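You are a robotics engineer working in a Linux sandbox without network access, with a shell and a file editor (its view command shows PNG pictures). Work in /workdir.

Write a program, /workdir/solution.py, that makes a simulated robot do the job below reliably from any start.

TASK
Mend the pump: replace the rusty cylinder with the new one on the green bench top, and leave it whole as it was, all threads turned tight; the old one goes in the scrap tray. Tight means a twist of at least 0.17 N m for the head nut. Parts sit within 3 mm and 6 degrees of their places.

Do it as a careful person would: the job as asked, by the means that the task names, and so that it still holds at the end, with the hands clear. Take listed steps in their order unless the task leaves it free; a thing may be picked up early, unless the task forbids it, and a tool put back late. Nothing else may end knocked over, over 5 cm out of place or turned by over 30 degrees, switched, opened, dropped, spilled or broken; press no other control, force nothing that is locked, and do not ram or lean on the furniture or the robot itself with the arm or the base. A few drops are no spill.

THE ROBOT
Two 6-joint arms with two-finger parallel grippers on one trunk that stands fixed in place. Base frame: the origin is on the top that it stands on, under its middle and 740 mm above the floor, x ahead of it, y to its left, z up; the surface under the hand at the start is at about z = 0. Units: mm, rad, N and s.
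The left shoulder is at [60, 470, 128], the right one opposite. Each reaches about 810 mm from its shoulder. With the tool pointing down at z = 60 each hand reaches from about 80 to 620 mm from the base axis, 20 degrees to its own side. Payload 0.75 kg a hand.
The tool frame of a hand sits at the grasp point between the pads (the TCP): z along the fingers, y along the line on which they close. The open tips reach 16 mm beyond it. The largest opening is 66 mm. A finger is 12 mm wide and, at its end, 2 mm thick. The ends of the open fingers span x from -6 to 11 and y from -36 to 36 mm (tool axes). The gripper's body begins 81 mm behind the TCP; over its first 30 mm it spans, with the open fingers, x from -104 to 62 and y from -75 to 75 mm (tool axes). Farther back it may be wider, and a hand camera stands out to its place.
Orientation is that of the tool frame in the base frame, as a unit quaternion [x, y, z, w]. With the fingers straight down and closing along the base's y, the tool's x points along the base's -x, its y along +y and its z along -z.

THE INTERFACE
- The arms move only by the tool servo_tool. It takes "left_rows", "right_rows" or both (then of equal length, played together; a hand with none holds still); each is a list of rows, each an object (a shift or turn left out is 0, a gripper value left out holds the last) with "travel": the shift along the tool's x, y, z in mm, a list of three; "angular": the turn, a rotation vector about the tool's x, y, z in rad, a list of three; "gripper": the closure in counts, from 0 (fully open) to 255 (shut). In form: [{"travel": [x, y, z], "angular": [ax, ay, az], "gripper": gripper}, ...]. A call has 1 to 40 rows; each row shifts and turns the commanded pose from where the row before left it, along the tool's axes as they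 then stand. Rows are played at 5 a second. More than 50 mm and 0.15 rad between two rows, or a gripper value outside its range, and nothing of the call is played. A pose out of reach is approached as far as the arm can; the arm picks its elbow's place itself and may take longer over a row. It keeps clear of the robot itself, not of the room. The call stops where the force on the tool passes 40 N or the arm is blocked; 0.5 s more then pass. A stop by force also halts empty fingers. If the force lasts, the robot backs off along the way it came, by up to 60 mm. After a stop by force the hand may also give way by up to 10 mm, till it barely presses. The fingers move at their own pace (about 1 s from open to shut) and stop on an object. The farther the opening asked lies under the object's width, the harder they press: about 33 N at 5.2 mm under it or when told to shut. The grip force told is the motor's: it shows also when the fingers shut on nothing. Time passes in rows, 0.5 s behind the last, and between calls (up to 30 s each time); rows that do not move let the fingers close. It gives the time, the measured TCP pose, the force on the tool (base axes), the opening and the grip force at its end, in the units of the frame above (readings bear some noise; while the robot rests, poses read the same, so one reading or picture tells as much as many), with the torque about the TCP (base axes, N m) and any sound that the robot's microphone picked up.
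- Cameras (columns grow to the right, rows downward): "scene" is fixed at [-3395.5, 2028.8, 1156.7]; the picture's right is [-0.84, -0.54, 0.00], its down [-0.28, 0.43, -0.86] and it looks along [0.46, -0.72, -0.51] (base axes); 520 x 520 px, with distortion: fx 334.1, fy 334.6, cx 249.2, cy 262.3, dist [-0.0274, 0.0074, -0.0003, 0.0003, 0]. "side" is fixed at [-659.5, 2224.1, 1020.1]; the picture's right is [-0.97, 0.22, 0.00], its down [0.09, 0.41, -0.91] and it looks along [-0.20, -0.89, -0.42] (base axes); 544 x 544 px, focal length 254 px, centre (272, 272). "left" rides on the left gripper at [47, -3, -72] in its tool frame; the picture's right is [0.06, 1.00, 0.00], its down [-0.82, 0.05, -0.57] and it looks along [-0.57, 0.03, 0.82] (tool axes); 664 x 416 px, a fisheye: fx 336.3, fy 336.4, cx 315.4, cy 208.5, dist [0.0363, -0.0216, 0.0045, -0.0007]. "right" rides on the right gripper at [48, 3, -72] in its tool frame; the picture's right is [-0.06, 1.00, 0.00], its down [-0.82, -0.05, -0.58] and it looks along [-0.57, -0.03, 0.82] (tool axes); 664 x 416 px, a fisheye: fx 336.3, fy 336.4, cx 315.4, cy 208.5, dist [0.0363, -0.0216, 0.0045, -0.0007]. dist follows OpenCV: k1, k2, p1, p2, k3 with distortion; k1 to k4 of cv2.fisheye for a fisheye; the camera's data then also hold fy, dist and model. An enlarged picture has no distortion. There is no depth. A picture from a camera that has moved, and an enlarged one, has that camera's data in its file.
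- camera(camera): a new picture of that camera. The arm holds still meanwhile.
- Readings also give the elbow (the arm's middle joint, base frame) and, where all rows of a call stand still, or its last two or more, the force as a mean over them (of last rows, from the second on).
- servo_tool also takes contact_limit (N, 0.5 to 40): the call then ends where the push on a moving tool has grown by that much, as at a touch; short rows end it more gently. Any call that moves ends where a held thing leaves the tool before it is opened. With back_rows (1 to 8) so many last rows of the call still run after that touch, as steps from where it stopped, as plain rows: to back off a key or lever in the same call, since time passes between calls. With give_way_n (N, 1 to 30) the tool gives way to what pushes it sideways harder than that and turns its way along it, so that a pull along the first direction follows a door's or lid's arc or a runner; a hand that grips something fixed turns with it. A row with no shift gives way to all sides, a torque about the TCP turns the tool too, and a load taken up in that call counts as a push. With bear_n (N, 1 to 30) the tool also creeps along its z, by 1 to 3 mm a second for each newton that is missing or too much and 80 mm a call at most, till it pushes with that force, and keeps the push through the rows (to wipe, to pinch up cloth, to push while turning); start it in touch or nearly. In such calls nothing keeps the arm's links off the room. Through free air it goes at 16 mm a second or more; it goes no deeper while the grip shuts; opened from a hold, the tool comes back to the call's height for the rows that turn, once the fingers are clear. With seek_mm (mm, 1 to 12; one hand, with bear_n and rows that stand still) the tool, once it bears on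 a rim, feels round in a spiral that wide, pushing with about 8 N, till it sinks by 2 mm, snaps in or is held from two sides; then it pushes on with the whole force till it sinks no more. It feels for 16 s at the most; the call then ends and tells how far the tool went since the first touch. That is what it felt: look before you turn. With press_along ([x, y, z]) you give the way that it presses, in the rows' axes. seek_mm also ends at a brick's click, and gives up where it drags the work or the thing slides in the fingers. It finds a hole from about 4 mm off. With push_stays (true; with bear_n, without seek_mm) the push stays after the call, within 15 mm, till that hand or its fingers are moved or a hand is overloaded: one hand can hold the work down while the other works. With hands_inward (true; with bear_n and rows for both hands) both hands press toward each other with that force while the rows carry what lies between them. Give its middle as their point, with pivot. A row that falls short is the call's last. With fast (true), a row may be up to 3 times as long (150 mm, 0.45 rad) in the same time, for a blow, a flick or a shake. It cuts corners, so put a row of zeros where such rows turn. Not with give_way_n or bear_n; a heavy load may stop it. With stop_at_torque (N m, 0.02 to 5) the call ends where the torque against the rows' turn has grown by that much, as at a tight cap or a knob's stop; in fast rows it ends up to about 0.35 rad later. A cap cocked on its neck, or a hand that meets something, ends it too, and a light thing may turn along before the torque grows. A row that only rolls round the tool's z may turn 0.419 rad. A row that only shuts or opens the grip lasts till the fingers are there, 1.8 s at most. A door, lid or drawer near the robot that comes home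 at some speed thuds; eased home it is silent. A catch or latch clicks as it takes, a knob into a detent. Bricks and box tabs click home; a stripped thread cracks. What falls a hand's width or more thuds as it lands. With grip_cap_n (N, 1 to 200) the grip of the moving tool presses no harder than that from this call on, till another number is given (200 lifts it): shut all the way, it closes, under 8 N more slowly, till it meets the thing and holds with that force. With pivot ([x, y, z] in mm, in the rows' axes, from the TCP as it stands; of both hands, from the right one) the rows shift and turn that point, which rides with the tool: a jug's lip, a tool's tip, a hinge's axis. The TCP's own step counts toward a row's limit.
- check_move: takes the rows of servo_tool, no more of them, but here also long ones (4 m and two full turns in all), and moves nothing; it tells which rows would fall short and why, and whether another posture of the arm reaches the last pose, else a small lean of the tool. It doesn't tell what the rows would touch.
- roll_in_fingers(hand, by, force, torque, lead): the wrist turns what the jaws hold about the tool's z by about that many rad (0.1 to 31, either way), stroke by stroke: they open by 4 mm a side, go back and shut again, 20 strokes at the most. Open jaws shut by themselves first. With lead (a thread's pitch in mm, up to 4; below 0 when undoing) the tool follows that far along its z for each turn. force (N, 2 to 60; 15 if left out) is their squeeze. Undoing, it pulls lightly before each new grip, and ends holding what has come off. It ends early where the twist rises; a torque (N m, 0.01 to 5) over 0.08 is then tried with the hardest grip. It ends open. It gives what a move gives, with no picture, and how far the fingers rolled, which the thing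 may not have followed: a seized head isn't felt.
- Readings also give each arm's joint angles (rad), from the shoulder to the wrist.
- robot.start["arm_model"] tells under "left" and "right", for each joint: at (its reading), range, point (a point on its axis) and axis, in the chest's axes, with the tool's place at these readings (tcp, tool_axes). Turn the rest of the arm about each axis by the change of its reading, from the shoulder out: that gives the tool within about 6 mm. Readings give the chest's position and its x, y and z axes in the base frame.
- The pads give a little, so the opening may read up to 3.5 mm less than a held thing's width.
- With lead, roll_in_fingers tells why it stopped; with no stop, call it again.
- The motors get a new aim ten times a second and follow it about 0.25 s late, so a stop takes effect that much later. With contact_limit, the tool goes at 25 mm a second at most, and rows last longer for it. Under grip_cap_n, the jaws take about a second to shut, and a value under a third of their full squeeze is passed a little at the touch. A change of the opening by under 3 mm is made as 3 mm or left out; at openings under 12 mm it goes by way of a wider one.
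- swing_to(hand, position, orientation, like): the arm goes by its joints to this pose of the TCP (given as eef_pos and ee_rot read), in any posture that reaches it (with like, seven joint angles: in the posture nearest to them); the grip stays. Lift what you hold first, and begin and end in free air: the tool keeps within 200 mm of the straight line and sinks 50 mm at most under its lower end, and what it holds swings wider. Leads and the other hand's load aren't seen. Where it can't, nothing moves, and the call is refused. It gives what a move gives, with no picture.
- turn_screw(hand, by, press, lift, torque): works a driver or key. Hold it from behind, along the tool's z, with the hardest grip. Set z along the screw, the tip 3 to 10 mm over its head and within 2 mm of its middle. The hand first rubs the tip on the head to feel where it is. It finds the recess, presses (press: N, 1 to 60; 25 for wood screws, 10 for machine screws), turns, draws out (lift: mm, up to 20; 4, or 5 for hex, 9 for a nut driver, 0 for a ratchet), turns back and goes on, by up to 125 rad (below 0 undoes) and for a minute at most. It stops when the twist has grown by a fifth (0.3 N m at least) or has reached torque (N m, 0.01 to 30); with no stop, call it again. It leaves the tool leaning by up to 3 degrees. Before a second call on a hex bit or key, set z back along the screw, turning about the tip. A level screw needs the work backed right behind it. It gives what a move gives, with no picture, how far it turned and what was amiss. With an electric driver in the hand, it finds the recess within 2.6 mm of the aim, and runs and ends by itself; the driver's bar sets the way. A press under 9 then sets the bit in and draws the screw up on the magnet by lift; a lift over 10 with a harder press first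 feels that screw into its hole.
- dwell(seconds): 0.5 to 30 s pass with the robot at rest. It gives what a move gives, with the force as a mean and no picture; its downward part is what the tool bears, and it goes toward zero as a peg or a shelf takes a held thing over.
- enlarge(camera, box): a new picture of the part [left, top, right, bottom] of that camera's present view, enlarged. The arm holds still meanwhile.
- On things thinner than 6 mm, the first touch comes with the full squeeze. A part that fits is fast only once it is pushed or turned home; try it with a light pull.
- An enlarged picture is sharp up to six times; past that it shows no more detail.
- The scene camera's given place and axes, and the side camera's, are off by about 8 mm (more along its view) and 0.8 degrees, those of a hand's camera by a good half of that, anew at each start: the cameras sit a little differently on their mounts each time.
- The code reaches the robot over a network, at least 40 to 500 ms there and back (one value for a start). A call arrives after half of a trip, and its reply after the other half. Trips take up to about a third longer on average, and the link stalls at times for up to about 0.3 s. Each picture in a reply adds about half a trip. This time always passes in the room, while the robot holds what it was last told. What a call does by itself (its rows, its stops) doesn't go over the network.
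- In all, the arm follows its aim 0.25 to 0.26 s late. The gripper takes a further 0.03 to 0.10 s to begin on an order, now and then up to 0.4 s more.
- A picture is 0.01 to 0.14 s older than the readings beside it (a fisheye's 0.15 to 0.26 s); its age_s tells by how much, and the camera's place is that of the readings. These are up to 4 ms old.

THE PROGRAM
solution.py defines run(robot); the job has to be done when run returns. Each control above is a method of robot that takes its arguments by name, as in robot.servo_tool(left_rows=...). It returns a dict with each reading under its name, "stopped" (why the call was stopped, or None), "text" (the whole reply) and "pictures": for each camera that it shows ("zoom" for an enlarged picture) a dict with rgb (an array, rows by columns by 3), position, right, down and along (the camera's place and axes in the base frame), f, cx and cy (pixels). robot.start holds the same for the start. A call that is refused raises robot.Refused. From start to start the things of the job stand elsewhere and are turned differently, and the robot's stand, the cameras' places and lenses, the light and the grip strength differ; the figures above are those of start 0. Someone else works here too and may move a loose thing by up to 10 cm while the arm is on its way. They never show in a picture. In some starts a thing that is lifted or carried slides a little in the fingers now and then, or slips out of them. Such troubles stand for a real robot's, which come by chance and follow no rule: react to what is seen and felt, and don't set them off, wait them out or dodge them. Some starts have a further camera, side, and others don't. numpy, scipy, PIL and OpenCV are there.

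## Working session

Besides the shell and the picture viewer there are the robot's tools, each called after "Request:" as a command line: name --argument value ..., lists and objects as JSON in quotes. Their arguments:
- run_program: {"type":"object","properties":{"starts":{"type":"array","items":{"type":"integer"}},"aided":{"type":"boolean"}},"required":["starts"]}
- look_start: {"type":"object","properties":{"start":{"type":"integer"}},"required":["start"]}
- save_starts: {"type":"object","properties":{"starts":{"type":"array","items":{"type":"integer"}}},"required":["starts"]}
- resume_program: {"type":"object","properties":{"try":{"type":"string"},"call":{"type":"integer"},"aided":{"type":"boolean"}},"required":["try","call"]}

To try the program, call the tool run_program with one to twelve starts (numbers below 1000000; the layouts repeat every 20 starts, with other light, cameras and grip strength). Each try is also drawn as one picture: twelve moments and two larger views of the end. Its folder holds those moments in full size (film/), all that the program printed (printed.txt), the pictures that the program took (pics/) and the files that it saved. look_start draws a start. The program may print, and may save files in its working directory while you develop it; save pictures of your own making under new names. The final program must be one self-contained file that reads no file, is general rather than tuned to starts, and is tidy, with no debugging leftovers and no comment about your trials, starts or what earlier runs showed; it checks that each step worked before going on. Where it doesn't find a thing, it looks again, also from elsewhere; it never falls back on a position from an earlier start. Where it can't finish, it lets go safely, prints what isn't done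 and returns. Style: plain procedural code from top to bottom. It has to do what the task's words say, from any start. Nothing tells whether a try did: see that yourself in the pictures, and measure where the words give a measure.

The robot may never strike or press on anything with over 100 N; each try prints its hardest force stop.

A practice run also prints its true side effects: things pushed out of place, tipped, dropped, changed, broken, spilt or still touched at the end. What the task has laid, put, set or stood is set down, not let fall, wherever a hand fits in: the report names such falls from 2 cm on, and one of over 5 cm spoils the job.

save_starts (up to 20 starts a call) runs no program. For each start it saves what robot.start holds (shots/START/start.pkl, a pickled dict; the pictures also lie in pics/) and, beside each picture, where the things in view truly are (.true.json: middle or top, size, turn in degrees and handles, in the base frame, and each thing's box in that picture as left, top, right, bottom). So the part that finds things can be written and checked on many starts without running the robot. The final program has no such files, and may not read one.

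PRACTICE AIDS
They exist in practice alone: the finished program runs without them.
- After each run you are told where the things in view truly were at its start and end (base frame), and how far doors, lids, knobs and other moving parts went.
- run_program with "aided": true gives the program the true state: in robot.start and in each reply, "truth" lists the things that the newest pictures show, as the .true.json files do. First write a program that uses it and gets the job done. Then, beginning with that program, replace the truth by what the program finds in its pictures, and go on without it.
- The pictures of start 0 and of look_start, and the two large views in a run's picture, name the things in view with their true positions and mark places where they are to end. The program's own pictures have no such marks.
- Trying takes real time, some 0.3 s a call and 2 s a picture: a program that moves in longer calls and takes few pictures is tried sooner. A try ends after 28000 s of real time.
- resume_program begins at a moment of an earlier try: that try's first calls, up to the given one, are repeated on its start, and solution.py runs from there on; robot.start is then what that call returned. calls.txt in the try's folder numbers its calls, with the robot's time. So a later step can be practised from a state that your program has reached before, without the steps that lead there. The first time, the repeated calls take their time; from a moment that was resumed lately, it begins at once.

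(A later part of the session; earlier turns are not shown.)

Request:
run_program --starts '[507,508,509,510,511,512,513,514,515,516,517,518]'

```text
start 507: the program ran to its end; ended at 1072 s after 546 calls; force stops 0; side effects: none; picture: runs/078_start507/film.png
truly, at the start (base frame, mm): cylinder middle [120.0, -334.0, 25.0], turned -121.0 degrees; valve plate middle [125.0, 75.0, 154.0], turned -90.0 degrees; head gasket middle [125.0, 75.0, 160.0], turned -90.0 degrees; head cover middle [125.0, 75.0, 176.0], turned -90.0 degrees; cylinder middle [125.0, -115.0, 125.0], turned -90.0 degrees; valve plate middle [125.0, -115.0, 154.0], turned -90.0 degrees; head gasket middle [125.0, -115.0, 160.0], turned -90.0 degrees; head cover middle [125.0, -115.0, 175.0], turned -90.0 degrees; copper pipe middle [125.0, -20.0, 203.0], turned -90.0 degrees; head nut middle [86.0, 75.0, 194.0], turned -90.0 degrees; head nut middle [164.0, 75.0, 194.0], turned -90.0 degrees; head nut middle [86.0, -115.0, 194.0], turned -90.0 degrees; head nut middle [164.0, -115.0, 194.0], turned -90.0 degrees; rusty cylinder middle [125.0, 75.0, 125.0], turned -90.0 degrees; pump scrap top [178.0, 286.0, 4.0], turned -94.0 degrees; leaflet middle [324.0, -361.0, 133.0], turned -91.0 degrees
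truly, at the end (base frame, mm): cylinder middle [125.0, 75.0, 125.0], turned -27.0 degrees; valve plate middle [125.0, 74.0, 154.0], turned -90.0 degrees; head gasket middle [126.0, 75.0, 160.0], turned -90.0 degrees; head cover middle [125.0, 75.0, 175.0], turned -90.0 degrees; cylinder middle [125.0, -115.0, 125.0], turned -90.0 degrees; valve plate middle [125.0, -115.0, 154.0], turned -90.0 degrees; head gasket middle [125.0, -115.0, 160.0], turned -90.0 degrees; head cover middle [125.0, -115.0, 175.0], turned -90.0 degrees; copper pipe middle [125.0, -19.0, 203.0], turned -90.0 degrees; head nut middle [86.0, 75.0, 194.0], turned 35.0 degrees; head nut middle [164.0, 75.0, 194.0], turned 34.0 degrees; head nut middle [86.0, -115.0, 194.0], turned -90.0 degrees; head nut middle [164.0, -115.0, 194.0], turned -90.0 degrees; rusty cylinder middle [178.0, 285.0, 29.0], turned -90.0 degrees; pump scrap top [178.0, 286.0, 4.0], turned -94.0 degrees; leaflet middle [324.0, -361.0, 133.0], turned -91.0 degrees
The pump is mended.

start 508: the program ran to its end; ended at 1319 s after 692 calls; force stops 0; side effects: none; picture: runs/078_start508/film.png
truly, at the start (base frame, mm): cylinder middle [206.0, -213.0, 25.0], turned 109.0 degrees; head gasket middle [175.0, 125.0, 160.0], turned -90.0 degrees; head cover middle [175.0, 125.0, 176.0], turned -90.0 degrees; cylinder middle [175.0, -65.0, 125.0], turned -90.0 degrees; valve plate middle [175.0, -65.0, 154.0], turned -90.0 degrees; head gasket middle [175.0, -65.0, 160.0], turned -90.0 degrees; head cover middle [175.0, -65.0, 175.0], turned -90.0 degrees; copper pipe middle [175.0, 30.0, 203.0], turned -90.0 degrees; head nut middle [136.0, 125.0, 194.0], turned -90.0 degrees; head nut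 middle [214.0, 125.0, 194.0], turned -90.0 degrees; head nut middle [214.0, -65.0, 194.0], turned -90.0 degrees; rusty cylinder middle [175.0, 125.0, 125.0], turned -90.0 degrees; pump scrap top [300.0, 250.0, 4.0], turned -70.0 degrees; scrap tray middle [300.0, 250.0, 13.0], turned -70.0 degrees; leaflet middle [400.0, -229.0, 133.0], turned -90.0 degrees
truly, at the end (base frame, mm): cylinder middle [176.0, 125.0, 125.0], turned 83.0 degrees; valve plate middle [175.0, 124.0, 154.0], turned -90.0 degrees; head gasket middle [176.0, 125.0, 160.0], turned -90.0 degrees; head cover middle [176.0, 125.0, 175.0], turned -90.0 degrees; cylinder middle [175.0, -65.0, 125.0], turned -90.0 degrees; valve plate middle [175.0, -65.0, 154.0], turned -90.0 degrees; head gasket middle [175.0, -65.0, 160.0], turned -90.0 degrees; head cover middle [175.0, -65.0, 175.0], turned -90.0 degrees; copper pipe middle [176.0, 30.0, 203.0], turned -90.0 degrees; head nut middle [136.0, 125.0, 194.0], turned 12.0 degrees; head nut middle [214.0, 125.0, 194.0], turned -14.0 degrees; head nut middle [136.0, -65.0, 194.0], turned -90.0 degrees; head nut middle [214.0, -65.0, 194.0], turned -90.0 degrees; rusty cylinder middle [300.0, 249.0, 29.0], turned -90.0 degrees; pump scrap top [301.0, 250.0, 4.0], turned -70.0 degrees; leaflet middle [400.0, -229.0, 133.0], turned -90.0 degrees
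Setback: a nut does not draw down.
The pump is mended.

start 509: the program ran to its end; ended at 1007 s after 555 calls; force stops 0; side effects: none; picture: runs/078_start509/film.png
truly, at the start (base frame, mm): cylinder middle [30.0, -242.0, 25.0], turned 57.0 degrees; valve plate middle [175.0, 125.0, 154.0], turned -90.0 degrees; head gasket middle [175.0, 125.0, 160.0], turned -90.0 degrees; head cover middle [175.0, 125.0, 176.0], turned -90.0 degrees; cylinder middle [175.0, -65.0, 125.0], turned -90.0 degrees; valve plate middle [175.0, -65.0, 154.0], turned -90.0 degrees; head gasket middle [175.0, -65.0, 160.0], turned -90.0 degrees; head cover middle [175.0, -65.0, 175.0], turned -90.0 degrees; copper pipe middle [175.0, 30.0, 203.0], turned -90.0 degrees; head nut middle [136.0, 125.0, 194.0], turned -90.0 degrees; head nut middle [214.0, 125.0, 194.0], turned -90.0 degrees; head nut middle [214.0, -65.0, 194.0], turned -90.0 degrees; rusty cylinder middle [175.0, 125.0, 125.0], turned -90.0 degrees; pump scrap top [291.0, 281.0, 4.0], turned -70.0 degrees; scrap tray middle [291.0, 281.0, 13.0], turned -70.0 degrees; leaflet middle [377.0, -193.0, 133.0], turned -88.0 degrees
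truly, at the end (base frame, mm): cylinder middle [175.0, 125.0, 125.0], turned 60.0 degrees; valve plate middle [176.0, 124.0, 154.0], turned -90.0 degrees; head gasket middle [176.0, 124.0, 160.0], turned -90.0 degrees; head cover middle [176.0, 124.0, 175.0], turned -90.0 degrees; cylinder middle [175.0, -65.0, 125.0], turned -90.0 degrees; valve plate middle [175.0, -65.0, 154.0], turned -90.0 degrees; head gasket middle [175.0, -65.0, 160.0], turned -90.0 degrees; head cover middle [175.0, -65.0, 175.0], turned -90.0 degrees; copper pipe middle [175.0, 29.0, 203.0], turned -90.0 degrees; head nut middle [136.0, 125.0, 194.0], turned 72.0 degrees; head nut middle [214.0, 125.0, 194.0], turned -16.0 degrees; head nut middle [136.0, -65.0, 194.0], turned -90.0 degrees; head nut middle [214.0, -65.0, 194.0], turned -90.0 degrees; rusty cylinder middle [292.0, 279.0, 29.0], turned -72.0 degrees; pump scrap top [292.0, 281.0, 4.0], turned -70.0 degrees; leaflet middle [377.0, -193.0, 133.0], turned -88.0 degrees
The pump is mended.

start 510: the program ran to its end; ended at 1739 s after 867 calls; force stops 0; side effects: none; picture: runs/078_start510/film.png
truly, at the start (base frame, mm): cylinder middle [96.0, -288.0, 25.0], turned 46.0 degrees; valve plate middle [125.0, 75.0, 154.0], turned -90.0 degrees; head gasket middle [125.0, 75.0, 160.0], turned -90.0 degrees; head cover middle [125.0, 75.0, 176.0], turned -90.0 degrees; cylinder middle [125.0, -115.0, 125.0], turned -90.0 degrees; valve plate middle [125.0, -115.0, 154.0], turned -90.0 degrees; head gasket middle [125.0, -115.0, 160.0], turned -90.0 degrees; head cover middle [125.0, -115.0, 175.0], turned -90.0 degrees; copper pipe middle [125.0, -20.0, 203.0], turned -90.0 degrees; head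 nut middle [164.0, 75.0, 194.0], turned -90.0 degrees; head nut middle [86.0, -115.0, 194.0], turned -90.0 degrees; head nut middle [164.0, -115.0, 194.0], turned -90.0 degrees; rusty cylinder middle [125.0, 75.0, 125.0], turned -90.0 degrees; pump scrap top [108.0, 280.0, 4.0], turned -118.0 degrees; leaflet middle [349.0, -302.0, 133.0], turned -90.0 degrees; scrap tray middle [108.0, 280.0, 13.0], turned -118.0 degrees
truly, at the end (base frame, mm): cylinder middle [125.0, 75.0, 125.0], turned 129.0 degrees; valve plate middle [125.0, 76.0, 154.0], turned -90.0 degrees; head gasket middle [125.0, 75.0, 160.0], turned -90.0 degrees; head cover middle [125.0, 74.0, 175.0], turned -90.0 degrees; cylinder middle [125.0, -115.0, 125.0], turned -90.0 degrees; valve plate middle [125.0, -115.0, 154.0], turned -90.0 degrees; head gasket middle [125.0, -115.0, 160.0], turned -90.0 degrees; head cover middle [125.0, -115.0, 175.0], turned -90.0 degrees; copper pipe middle [125.0, -20.0, 203.0], turned -90.0 degrees; head nut middle [86.0, 75.0, 194.0], turned -18.0 degrees; head nut middle [164.0, 75.0, 194.0], turned 37.0 degrees; head nut middle [86.0, -115.0, 194.0], turned -90.0 degrees; head nut middle [164.0, -115.0, 194.0], turned -90.0 degrees; rusty cylinder middle [109.0, 280.0, 29.0], turned -90.0 degrees; pump scrap top [108.0, 280.0, 4.0], turned -118.0 degrees; leaflet middle [349.0, -302.0, 133.0], turned -90.0 degrees
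Setback: the plate slipped out of the fingers.
Setback: the plate slipped out of the fingers.
Setback: the plate is not where it was.
Setback: the valve is not where it was.
The pump is mended.

start 511: the program ran to its end; ended at 1014 s after 553 calls; force stops 0; side effects: none; picture: runs/078_start511/film.png
truly, at the start (base frame, mm): cylinder middle [153.0, -361.0, 25.0], turned -144.0 degrees; head cover middle [125.0, 25.0, 176.0], turned -90.0 degrees; cylinder middle [125.0, -165.0, 125.0], turned -90.0 degrees; valve plate middle [125.0, -165.0, 154.0], turned -90.0 degrees; head gasket middle [125.0, -165.0, 160.0], turned -90.0 degrees; head cover middle [125.0, -165.0, 175.0], turned -90.0 degrees; copper pipe middle [125.0, -70.0, 203.0], turned -90.0 degrees; head nut middle [86.0, 25.0, 194.0], turned -90.0 degrees; head nut middle [164.0, 25.0, 194.0], turned -90.0 degrees; head nut middle [86.0, -165.0, 194.0], turned -90.0 degrees; head nut middle [164.0, -165.0, 194.0], turned -90.0 degrees; rusty cylinder middle [125.0, 25.0, 125.0], turned -90.0 degrees; pump scrap top [36.0, 189.0, 4.0], turned -60.0 degrees; leaflet middle [330.0, -401.0, 133.0], turned -91.0 degrees; chip shield middle [150.0, 640.0, 29.0], turned 0.0 degrees; collet block middle [150.0, 690.0, 9.0], turned -90.0 degrees
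truly, at the end (base frame, mm): cylinder middle [126.0, 25.0, 125.0], turned -35.0 degrees; valve plate middle [124.0, 25.0, 154.0], turned -90.0 degrees; head gasket middle [125.0, 25.0, 160.0], turned -90.0 degrees; head cover middle [125.0, 24.0, 175.0], turned -90.0 degrees; cylinder middle [125.0, -165.0, 125.0], turned -90.0 degrees; valve plate middle [125.0, -165.0, 154.0], turned -90.0 degrees; head gasket middle [125.0, -165.0, 160.0], turned -90.0 degrees; head cover middle [125.0, -165.0, 175.0], turned -90.0 degrees; copper pipe middle [125.0, -70.0, 203.0], turned -90.0 degrees; head nut middle [86.0, 25.0, 194.0], turned -30.0 degrees; head nut middle [164.0, 25.0, 194.0], turned 56.0 degrees; head nut middle [86.0, -165.0, 194.0], turned -90.0 degrees; head nut middle [164.0, -165.0, 194.0], turned -90.0 degrees; rusty cylinder middle [36.0, 189.0, 29.0], turned -45.0 degrees; pump scrap top [36.0, 189.0, 4.0], turned -60.0 degrees; leaflet middle [330.0, -401.0, 133.0], turned -91.0 degrees
The pump is mended.

start 512: the program ran to its end; ended at 1177 s after 578 calls; force stops 0; side effects: none; picture: runs/078_start512/film.png
truly, at the start (base frame, mm): cylinder middle [128.0, -305.0, 25.0], turned -133.0 degrees; head cover middle [175.0, 125.0, 176.0], turned -90.0 degrees; cylinder middle [175.0, -65.0, 125.0], turned -90.0 degrees; valve plate middle [175.0, -65.0, 154.0], turned -90.0 degrees; head gasket middle [175.0, -65.0, 160.0], turned -90.0 degrees; head cover middle [175.0, -65.0, 175.0], turned -90.0 degrees; copper pipe middle [175.0, 30.0, 203.0], turned -90.0 degrees; head nut middle [136.0, 125.0, 194.0], turned -90.0 degrees; head nut middle [214.0, 125.0, 194.0], turned -90.0 degrees; head nut middle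 [136.0, -65.0, 194.0], turned -90.0 degrees; head nut middle [214.0, -65.0, 194.0], turned -90.0 degrees; rusty cylinder middle [175.0, 125.0, 125.0], turned -90.0 degrees; pump scrap top [307.0, 260.0, 4.0], turned -106.0 degrees; scrap tray middle [307.0, 260.0, 13.0], turned -106.0 degrees; leaflet middle [371.0, -169.0, 133.0], turned -87.0 degrees
truly, at the end (base frame, mm): cylinder middle [175.0, 125.0, 125.0], turned -40.0 degrees; valve plate middle [176.0, 126.0, 154.0], turned -90.0 degrees; head gasket middle [176.0, 124.0, 160.0], turned -90.0 degrees; head cover middle [176.0, 124.0, 175.0], turned -90.0 degrees; cylinder middle [175.0, -65.0, 125.0], turned -90.0 degrees; valve plate middle [175.0, -65.0, 154.0], turned -90.0 degrees; head gasket middle [175.0, -65.0, 160.0], turned -90.0 degrees; head cover middle [175.0, -65.0, 175.0], turned -90.0 degrees; copper pipe middle [176.0, 30.0, 203.0], turned -90.0 degrees; head nut middle [136.0, 125.0, 194.0], turned -170.0 degrees; head nut middle [214.0, 125.0, 194.0], turned 52.0 degrees; head nut middle [136.0, -65.0, 194.0], turned -90.0 degrees; head nut middle [214.0, -65.0, 194.0], turned -90.0 degrees; rusty cylinder middle [309.0, 260.0, 29.0], turned -90.0 degrees; pump scrap top [307.0, 260.0, 4.0], turned -106.0 degrees; leaflet middle [371.0, -169.0, 133.0], turned -87.0 degrees
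Setback: the nut is not where it was.
The pump is mended.

start 513: the program ran to its end; ended at 1232 s after 635 calls; force stops 0; side effects: none; picture: runs/078_start513/film.png
truly, at the start (base frame, mm): cylinder middle [54.0, -264.0, 25.0], turned -119.0 degrees; valve plate middle [175.0, 25.0, 154.0], turned -90.0 degrees; head gasket middle [175.0, 25.0, 160.0], turned -90.0 degrees; head cover middle [175.0, 25.0, 176.0], turned -90.0 degrees; cylinder middle [175.0, -165.0, 125.0], turned -90.0 degrees; valve plate middle [175.0, -165.0, 154.0], turned -90.0 degrees; head gasket middle [175.0, -165.0, 160.0], turned -90.0 degrees; head cover middle [175.0, -165.0, 175.0], turned -90.0 degrees; copper pipe middle [175.0, -70.0, 203.0], turned -90.0 degrees; head nut middle [214.0, 25.0, 194.0], turned -90.0 degrees; head nut middle [136.0, -165.0, 194.0], turned -90.0 degrees; head nut middle [214.0, -165.0, 194.0], turned -90.0 degrees; rusty cylinder middle [175.0, 25.0, 125.0], turned -90.0 degrees; pump scrap top [135.0, 202.0, 4.0], turned -121.0 degrees; leaflet middle [375.0, -423.0, 133.0], turned -91.0 degrees; chip shield middle [200.0, 640.0, 29.0], turned 0.0 degrees
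truly, at the end (base frame, mm): cylinder middle [175.0, 25.0, 125.0], turned 32.0 degrees; valve plate middle [175.0, 25.0, 154.0], turned -90.0 degrees; head gasket middle [175.0, 24.0, 160.0], turned -90.0 degrees; head cover middle [175.0, 24.0, 175.0], turned -90.0 degrees; cylinder middle [175.0, -165.0, 125.0], turned -90.0 degrees; valve plate middle [175.0, -165.0, 154.0], turned -90.0 degrees; head gasket middle [175.0, -165.0, 160.0], turned -90.0 degrees; head cover middle [175.0, -165.0, 175.0], turned -90.0 degrees; copper pipe middle [175.0, -70.0, 203.0], turned -90.0 degrees; head nut middle [136.0, 25.0, 194.0], turned 10.0 degrees; head nut middle [214.0, 25.0, 194.0], turned 129.0 degrees; head nut middle [136.0, -165.0, 194.0], turned -90.0 degrees; head nut middle [214.0, -165.0, 194.0], turned -90.0 degrees; rusty cylinder middle [133.0, 200.0, 29.0], turned -90.0 degrees; pump scrap top [135.0, 202.0, 4.0], turned -121.0 degrees; leaflet middle [375.0, -423.0, 133.0], turned -91.0 degrees
Setback: the cylinder slipped out of the fingers.
Setback: the pipe is not where it was.
The pump is mended.

start 514: the program ran to its end; ended at 1195 s after 641 calls; force stops 0; side effects: none; picture: runs/078_start514/film.png
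truly, at the start (base frame, mm): cylinder middle [70.0, -255.0, 25.0], turned 145.0 degrees; valve plate middle [125.0, 125.0, 154.0], turned -90.0 degrees; head gasket middle [125.0, 125.0, 160.0], turned -90.0 degrees; head cover middle [125.0, 125.0, 176.0], turned -90.0 degrees; cylinder middle [125.0, -65.0, 125.0], turned -90.0 degrees; valve plate middle [125.0, -65.0, 154.0], turned -90.0 degrees; head gasket middle [125.0, -65.0, 160.0], turned -90.0 degrees; head cover middle [125.0, -65.0, 175.0], turned -90.0 degrees; copper pipe middle [125.0, 30.0, 203.0], turned -90.0 degrees; head nut middle [86.0, 125.0, 194.0], turned -90.0 degrees; head nut middle [164.0, 125.0, 194.0], turned -90.0 degrees; head nut middle [86.0, -65.0, 194.0], turned -90.0 degrees; head nut middle [164.0, -65.0, 194.0], turned -90.0 degrees; rusty cylinder middle [125.0, 125.0, 125.0], turned -90.0 degrees; pump scrap top [283.0, 216.0, 4.0], turned -81.0 degrees; scrap tray middle [283.0, 216.0, 13.0], turned -81.0 degrees
truly, at the end (base frame, mm): cylinder middle [125.0, 125.0, 125.0], turned -179.0 degrees; valve plate middle [124.0, 126.0, 154.0], turned -90.0 degrees; head gasket middle [125.0, 125.0, 160.0], turned -90.0 degrees; head cover middle [126.0, 124.0, 175.0], turned -90.0 degrees; cylinder middle [125.0, -65.0, 125.0], turned -90.0 degrees; valve plate middle [125.0, -65.0, 154.0], turned -90.0 degrees; head gasket middle [125.0, -65.0, 160.0], turned -90.0 degrees; head cover middle [125.0, -65.0, 175.0], turned -90.0 degrees; copper pipe middle [126.0, 29.0, 203.0], turned -90.0 degrees; head nut middle [86.0, 125.0, 194.0], turned 2.0 degrees; head nut middle [164.0, 125.0, 194.0], turned -14.0 degrees; head nut middle [86.0, -65.0, 194.0], turned -90.0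 degrees; head nut middle [164.0, -65.0, 194.0], turned -90.0 degrees; rusty cylinder middle [283.0, 216.0, 29.0], turned -97.0 degrees; pump scrap top [283.0, 216.0, 4.0], turned -81.0 degrees; leaflet middle [330.0, -208.0, 133.0], turned -94.0 degrees
Setback: the gasket slipped out of the fingers.
The pump is mended.

start 515: the program ran to its end; ended at 1209 s after 565 calls; force stops 0; side effects: none; picture: runs/078_start515/film.png
truly, at the start (base frame, mm): cylinder middle [119.0, -272.0, 25.0], turned -68.0 degrees; valve plate middle [125.0, 75.0, 154.0], turned -90.0 degrees; head gasket middle [125.0, 75.0, 160.0], turned -90.0 degrees; head cover middle [125.0, 75.0, 176.0], turned -90.0 degrees; cylinder middle [125.0, -115.0, 125.0], turned -90.0 degrees; valve plate middle [125.0, -115.0, 154.0], turned -90.0 degrees; head gasket middle [125.0, -115.0, 160.0], turned -90.0 degrees; head cover middle [125.0, -115.0, 175.0], turned -90.0 degrees; copper pipe middle [125.0, -20.0, 203.0], turned -90.0 degrees; head nut middle [86.0, 75.0, 194.0], turned -90.0 degrees; head nut middle [164.0, 75.0, 194.0], turned -90.0 degrees; head nut middle [86.0, -115.0, 194.0], turned -90.0 degrees; head nut middle [164.0, -115.0, 194.0], turned -90.0 degrees; rusty cylinder middle [125.0, 75.0, 125.0], turned -90.0 degrees; pump scrap top [167.0, 274.0, 4.0], turned -60.0 degrees; leaflet middle [317.0, -307.0, 133.0], turned -94.0 degrees
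truly, at the end (base frame, mm): cylinder middle [125.0, 75.0, 125.0], turned -94.0 degrees; valve plate middle [125.0, 75.0, 154.0], turned -90.0 degrees; head gasket middle [126.0, 75.0, 160.0], turned -90.0 degrees; head cover middle [126.0, 75.0, 175.0], turned -90.0 degrees; cylinder middle [125.0, -115.0, 125.0], turned -90.0 degrees; valve plate middle [125.0, -115.0, 154.0], turned -90.0 degrees; head gasket middle [125.0, -115.0, 160.0], turned -90.0 degrees; head cover middle [125.0, -115.0, 175.0], turned -90.0 degrees; copper pipe middle [125.0, -19.0, 203.0], turned -90.0 degrees; head nut middle [86.0, 75.0, 194.0], turned 37.0 degrees; head nut middle [164.0, 75.0, 194.0], turned -10.0 degrees; head nut middle [86.0, -115.0, 194.0], turned -90.0 degrees; head nut middle [164.0, -115.0, 194.0], turned -90.0 degrees; rusty cylinder middle [168.0, 274.0, 29.0], turned -90.0 degrees; pump scrap top [167.0, 274.0, 4.0], turned -60.0 degrees; leaflet middle [317.0, -307.0, 133.0], turned -94.0 degrees
The pump is mended.

start 516: the program ran to its end; ended at 1520 s after 703 calls; force stops 0; side effects: none; picture: runs/078_start516/film.png
truly, at the start (base frame, mm): cylinder middle [297.0, 107.0, 25.0], turned 119.0 degrees; valve plate middle [175.0, 25.0, 154.0], turned -90.0 degrees; head gasket middle [175.0, 25.0, 160.0], turned -90.0 degrees; head cover middle [175.0, 25.0, 176.0], turned -90.0 degrees; cylinder middle [175.0, -165.0, 125.0], turned -90.0 degrees; valve plate middle [175.0, -165.0, 154.0], turned -90.0 degrees; head gasket middle [175.0, -165.0, 160.0], turned -90.0 degrees; head cover middle [175.0, -165.0, 175.0], turned -90.0 degrees; copper pipe middle [175.0, -70.0, 203.0], turned -90.0 degrees; head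 nut middle [136.0, 25.0, 194.0], turned -90.0 degrees; head nut middle [214.0, 25.0, 194.0], turned -90.0 degrees; head nut middle [136.0, -165.0, 194.0], turned -90.0 degrees; head nut middle [214.0, -165.0, 194.0], turned -90.0 degrees; rusty cylinder middle [175.0, 25.0, 125.0], turned -90.0 degrees; pump scrap top [179.0, 213.0, 4.0], turned -82.0 degrees; leaflet middle [381.0, -348.0, 133.0], turned -93.0 degrees
truly, at the end (base frame, mm): cylinder middle [175.0, 25.0, 125.0], turned 149.0 degrees; valve plate middle [176.0, 25.0, 154.0], turned -90.0 degrees; head gasket middle [175.0, 25.0, 160.0], turned -90.0 degrees; head cover middle [176.0, 25.0, 175.0], turned -90.0 degrees; cylinder middle [175.0, -165.0, 125.0], turned -90.0 degrees; valve plate middle [175.0, -165.0, 154.0], turned -90.0 degrees; head gasket middle [175.0, -165.0, 160.0], turned -90.0 degrees; head cover middle [175.0, -165.0, 175.0], turned -90.0 degrees; copper pipe middle [175.0, -69.0, 203.0], turned -90.0 degrees; head nut middle [136.0, 25.0, 194.0], turned -64.0 degrees; head nut middle [214.0, 25.0, 194.0], turned 110.0 degrees; head nut middle [136.0, -165.0, 194.0], turned -90.0 degrees; head nut middle [214.0, -165.0, 194.0], turned -90.0 degrees; rusty cylinder middle [179.0, 214.0, 29.0], turned -90.0 degrees; pump scrap top [179.0, 213.0, 4.0], turned -82.0 degrees; leaflet middle [381.0, -348.0, 133.0], turned -93.0 degrees
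Setback: the gasket slipped out of the fingers.
Setback: the gasket does not sit right.
The pump is mended.

start 517: the program ran to its end; ended at 1042 s after 579 calls; force stops 0; side effects: none; picture: runs/078_start517/film.png
truly, at the start (base frame, mm): cylinder middle [296.0, 55.0, 25.0], turned -42.0 degrees; valve plate middle [175.0, 125.0, 154.0], turned -90.0 degrees; head gasket middle [175.0, 125.0, 160.0], turned -90.0 degrees; head cover middle [175.0, 125.0, 176.0], turned -90.0 degrees; cylinder middle [175.0, -65.0, 125.0], turned -90.0 degrees; valve plate middle [175.0, -65.0, 154.0], turned -90.0 degrees; head gasket middle [175.0, -65.0, 160.0], turned -90.0 degrees; head cover middle [175.0, -65.0, 175.0], turned -90.0 degrees; copper pipe middle [175.0, 30.0, 203.0], turned -90.0 degrees; head nut middle [136.0, 125.0, 194.0], turned -90.0 degrees; head nut middle [214.0, 125.0, 194.0], turned -90.0 degrees; rusty cylinder middle [175.0, 125.0, 125.0], turned -90.0 degrees; pump scrap top [244.0, 294.0, 4.0], turned -100.0 degrees; scrap tray middle [244.0, 294.0, 13.0], turned -100.0 degrees; leaflet middle [355.0, -233.0, 133.0], turned -90.0 degrees
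truly, at the end (base frame, mm): cylinder middle [175.0, 125.0, 125.0], turned -12.0 degrees; valve plate middle [175.0, 126.0, 154.0], turned -90.0 degrees; head gasket middle [175.0, 126.0, 160.0], turned -90.0 degrees; head cover middle [175.0, 126.0, 175.0], turned -90.0 degrees; cylinder middle [175.0, -65.0, 125.0], turned -90.0 degrees; valve plate middle [175.0, -65.0, 154.0], turned -90.0 degrees; head gasket middle [175.0, -65.0, 160.0], turned -90.0 degrees; head cover middle [175.0, -65.0, 175.0], turned -90.0 degrees; copper pipe middle [175.0, 30.0, 203.0], turned -90.0 degrees; head nut middle [214.0, 125.0, 194.0], turned 42.0 degrees; head nut middle [136.0, -65.0, 194.0], turned -90.0 degrees; head nut middle [214.0, -65.0, 194.0], turned -90.0 degrees; rusty cylinder middle [243.0, 294.0, 29.0], turned -60.0 degrees; pump scrap top [244.0, 294.0, 4.0], turned -100.0 degrees; leaflet middle [355.0, -233.0, 133.0], turned -90.0 degrees; scrap tray middle [244.0, 294.0, 13.0], turned -100.0 degrees
The pump is mended.

start 518: the program ran to its end; ended at 1557 s after 677 calls; force stops 0; side effects: none; picture: runs/078_start518/film.png
truly, at the start (base frame, mm): cylinder middle [57.0, -299.0, 25.0], turned 177.0 degrees; valve plate middle [175.0, 25.0, 154.0], turned -90.0 degrees; head gasket middle [175.0, 25.0, 160.0], turned -90.0 degrees; head cover middle [175.0, 25.0, 176.0], turned -90.0 degrees; cylinder middle [175.0, -165.0, 125.0], turned -90.0 degrees; valve plate middle [175.0, -165.0, 154.0], turned -90.0 degrees; head gasket middle [175.0, -165.0, 160.0], turned -90.0 degrees; head cover middle [175.0, -165.0, 175.0], turned -90.0 degrees; copper pipe middle [175.0, -70.0, 203.0], turned -90.0 degrees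; head nut middle [214.0, 25.0, 194.0], turned -90.0 degrees; head nut middle [136.0, -165.0, 194.0], turned -90.0 degrees; head nut middle [214.0, -165.0, 194.0], turned -90.0 degrees; rusty cylinder middle [175.0, 25.0, 125.0], turned -90.0 degrees; pump scrap top [227.0, 213.0, 4.0], turned -64.0 degrees; leaflet middle [352.0, -308.0, 133.0], turned -93.0 degrees; chip shield middle [200.0, 640.0, 29.0], turned 0.0 degrees
truly, at the end (base frame, mm): cylinder middle [175.0, 25.0, 125.0], turned 132.0 degrees; valve plate middle [176.0, 24.0, 154.0], turned -90.0 degrees; head gasket middle [175.0, 24.0, 160.0], turned -90.0 degrees; head cover middle [175.0, 24.0, 175.0], turned -90.0 degrees; cylinder middle [175.0, -165.0, 125.0], turned -90.0 degrees; valve plate middle [175.0, -165.0, 154.0], turned -90.0 degrees; head gasket middle [175.0, -165.0, 160.0], turned -90.0 degrees; head cover middle [175.0, -165.0, 175.0], turned -90.0 degrees; copper pipe middle [175.0, -71.0, 203.0], turned -90.0 degrees; head nut middle [136.0, 25.0, 194.0], turned -53.0 degrees; head nut middle [214.0, 25.0, 194.0], turned 20.0 degrees; head nut middle [136.0, -165.0, 194.0], turned -90.0 degrees; head nut middle [214.0, -165.0, 194.0], turned -90.0 degrees; rusty cylinder middle [227.0, 213.0, 29.0], turned -90.0 degrees; pump scrap top [227.0, 213.0, 4.0], turned -64.0 degrees; leaflet middle [352.0, -308.0, 133.0], turned -93.0 degrees
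Setback: the nut slipped out of the fingers.
Setback: the nut slipped out of the fingers.
The pump is mended.
```

```bash
cd /workdir && for s in 508; do grep -vE "locate|above|guess" runs/078_start$s/dev.txt | cut -c1-250 | sed -n '/CHECKPOINT build_head/,/CHECKPOINT fit_nuts/p' | grep -vE "spot left (0.9|1.0)|grip left (0.9|1.0)"; done; for s in 512 513; do echo == $s; grep -vE "locate|above" runs/078_start$s/dev.txt | cut -c1-170 | grep -B4 -A5 "is not where"; done; echo; grep -E "tighten|spot.*nut" runs/078_start517/dev.txt | tail -8 | cut -c1-220
```

```text
[323 p78] CHECKPOINT build_head
[332 p80] close in nut [ 0.1 -0.3  1.1] [-0.1 -0.1 -0.3]
[333 p80] grab nut 23.1
[344 p83]    press [0.3 0.2 0.2] [-0.  -0.2  0.2] F [2.4, -6.2, 8.6] slack [-1  1  2  3 -3 -5] open 23.1
[346 p84]    press [-0.5 -0.  -0.3] [-0.  -0.   0.2] F [2.3, -6.1, 2.1] slack [-2  1  2  0 -2 -5] open 23.1
[402 p88] tighten [ 0.07 -0.    0.05  0.02  0.01  0.05  0.03  0.06  0.05  0.07  0.08  0.06  0.03] 22.8
[416 p88] tighten [ 0.07 -0.    0.05  0.02  0.01  0.05  0.03  0.06  0.05  0.07  0.08  0.06  0.03  0.07  0.03  0.05  0.05  0.06  0.05  0.1   0.12  0.1   0.11  0.32] 22.8
[422 p90]    spot left 0.61 68 nut [ 0.4 -1.1 -5.5] [-0.1  0.  -0. ] at [-38.6  93.9 178.5]
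[422 p90] SETBACK fit_nuts a nut does not draw down
[422 p90] CHECKPOINT call422
[432 p92] close in nut [ 0.2 -0.3  1.2] [-0.1 -0.2 -0.1]
[450 p93] grab nut 22.8
[451 p93]   pull [ 0.3 -0.2  4.2] [ 0.  -0.1  0. ] F [2.1, -4.7, 1.7] slack [ 0 -1 -2  1  3  0] open 22.8
[463 p96]    press [-0.2  0.3  0.9] [ 0.1 -0.   0.2] F [0.3, -2.3, 4.5] slack [ 0  0  6  1 -8 -4] open 22.8
[465 p97]    press [-0.2 -0.3 -0.1] [-0. -0.  0.] F [0.1, 2.8, -6.5] slack [-1  0  3  0 -2 -1] open 22.8
[515 p101] tighten [ 0.02  0.04  0.06  0.02  0.05  0.01  0.02  0.07  0.03 -0.02  0.04  0.09  0.04] 22.8
[527 p101] tighten [ 0.02  0.04  0.06  0.02  0.05  0.01  0.02  0.07  0.03 -0.02  0.04  0.09  0.04  0.07  0.03  0.02  0.08  0.04  0.08  0.12  0.1   0.14] 22.8
[543 p105] close in nut [-0.8  0.9  1.3] [0.2 0.2 0.1]
[544 p105] grab nut 23.1
[556 p108]    press [0.5 0.3 0.7] [-0.2 -0.1  0. ] F [1.2, -0.2, 0.8] slack [ 1  3  2  1 -1  1] open 22.8
[558 p109]    press [ 0.8  0.4 -0.9] [-0.  -0.1 -0. ] F [-0.5, 0.9, -1.4] slack [ 2  1 -1  1  1  2] open 22.8
[610 p113] tighten [0.01 0.08 0.05 0.06 0.07 0.07 0.09 0.05 0.07 0.09 0.07 0.1  0.1 ] 23.8
[631 p113] tighten [0.01 0.08 0.05 0.06 0.07 0.07 0.09 0.05 0.07 0.09 0.07 0.1  0.1  0.08 0.12 0.14 0.1  0.13 0.15 0.16 0.2  0.24 0.3  0.32 0.3  0.26 0.26 0.18 0.23 0.4  0.38] 22.8
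[644 p117] close in nut [-0.1 -0.9  0.2] [ 0.1 -0.1  0.1]
[648 p117] tighten [ 0.02  0.04  0.06  0.02  0.05  0.01  0.02  0.07  0.03 -0.02  0.04  0.09  0.04  0.07  0.03  0.02  0.08  0.04  0.08  0.12  0.1   0.14  0.24  0.4 ] 22.8
[654 p119] CHECKPOINT fit_nuts
== 512
[301 p72]    spot left 0.87 148 gasket [ 0.9 -0.6 -0.1] [ 0.  -0.   0.1] at [  0.9  94.4 157.9]
[301 p72] CHECKPOINT build_head
[304 p73]    spot left 1.00 56 nut [ 0.1 -0.3 -0.2] [-0.  0. -0.] at [-140.3  129.5    1.5]
[306 p74]    spot left 0.09 5 nut [0. 0. 0.] [0. 0. 0.] at [-140.3  129.5    1.5]
[306 p74] SETBACK fit_nuts the nut is not where it was
[306 p74] CHECKPOINT call306
[319 p78]   guess nut 4 0.87 0.45 [-186.   96.   15.] 5
[328 p81] closely nut 3 0.71 0.37 [-186.   96.   16.] 5
[328 p81]    found left 
[332 p82]    spot left 0.88 49 nut [-0.5 -0.6  0.9] [-0.  0. -0.] at [-186.5   95.     0.9]
== 513
[563 p111] tighten [0.   0.05 0.04 0.02 0.05 0.01 0.04 0.06 0.03 0.04 0.07 0.05 0.08 0.05 0.01 0.04 0.1  0.07 0.11 0.11 0.16 0.16 0.35 0.5 ] 23.0
[569 p113]    spot left 0.93 104 nut [ 0.2 -0.  -0.2] [-0. -0. -0.] at [-38.8  95.  183.8]
[569 p113] CHECKPOINT fit_nuts
[572 p114]    spot right 0.42 33 pipe [0. 0. 0.] [0. 0. 0.] at [ -1.5 -95.4 209.8]
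[572 p114] SETBACK fit_pipe the pipe is not where it was
[572 p114] CHECKPOINT call572
[585 p118]   guess pipe 4 0.72 0.57 [  2. -96. 209.] 0
[594 p121] closely pipe 3 0.71 0.59 [  1. -96. 210.] 1
[594 p121]    found right 
[597 p122]    spot right 0.91 60 pipe [-1.1  0.2 -0. ] [-0.   0.  -0.2] at [  0.2 -96.3 209.6]

[464 p101]    spot left 1.00 56 nut [0.8 0.2 0.1] [-0.  0. -0.] at [ 39.8  95.2 188.3]
[473 p102]    spot left 0.98 55 nut [0.7 0.2 0.1] [-0.  0.  0.] at [ 39.7  95.2 186.5]
[484 p103]    spot left 1.00 56 nut [0.8 0.2 0.1] [-0. -0. -0.] at [ 39.8  95.2 184.7]
[502 p103] tighten [0.02 0.01 0.07 0.01 0.06 0.08 0.03 0.05 0.02 0.07 0.07 0.04 0.08] 22.9
[514 p103] tighten [0.02 0.01 0.07 0.01 0.06 0.08 0.03 0.05 0.02 0.07 0.07 0.04 0.08 0.08 0.12 0.18 0.17 0.23 0.28 0.29 0.31 0.35] 22.9
[520 p105]    spot left 0.97 109 nut [0.2 0.  0.1] [-0.  0. -0.] at [ 39.2  95.  184.1]
[533 p107] tighten [ 0.04  0.06 -0.01  0.03  0.01  0.06  0.02  0.07  0.01  0.01  0.04  0.03  0.03  0.06  0.08  0.1   0.14  0.38  0.43] 22.9
[539 p109]    spot left 0.90 101 nut [0.1 0.1 0.1] [-0. -0. -0.] at [-38.9  95.1 184.1]
```

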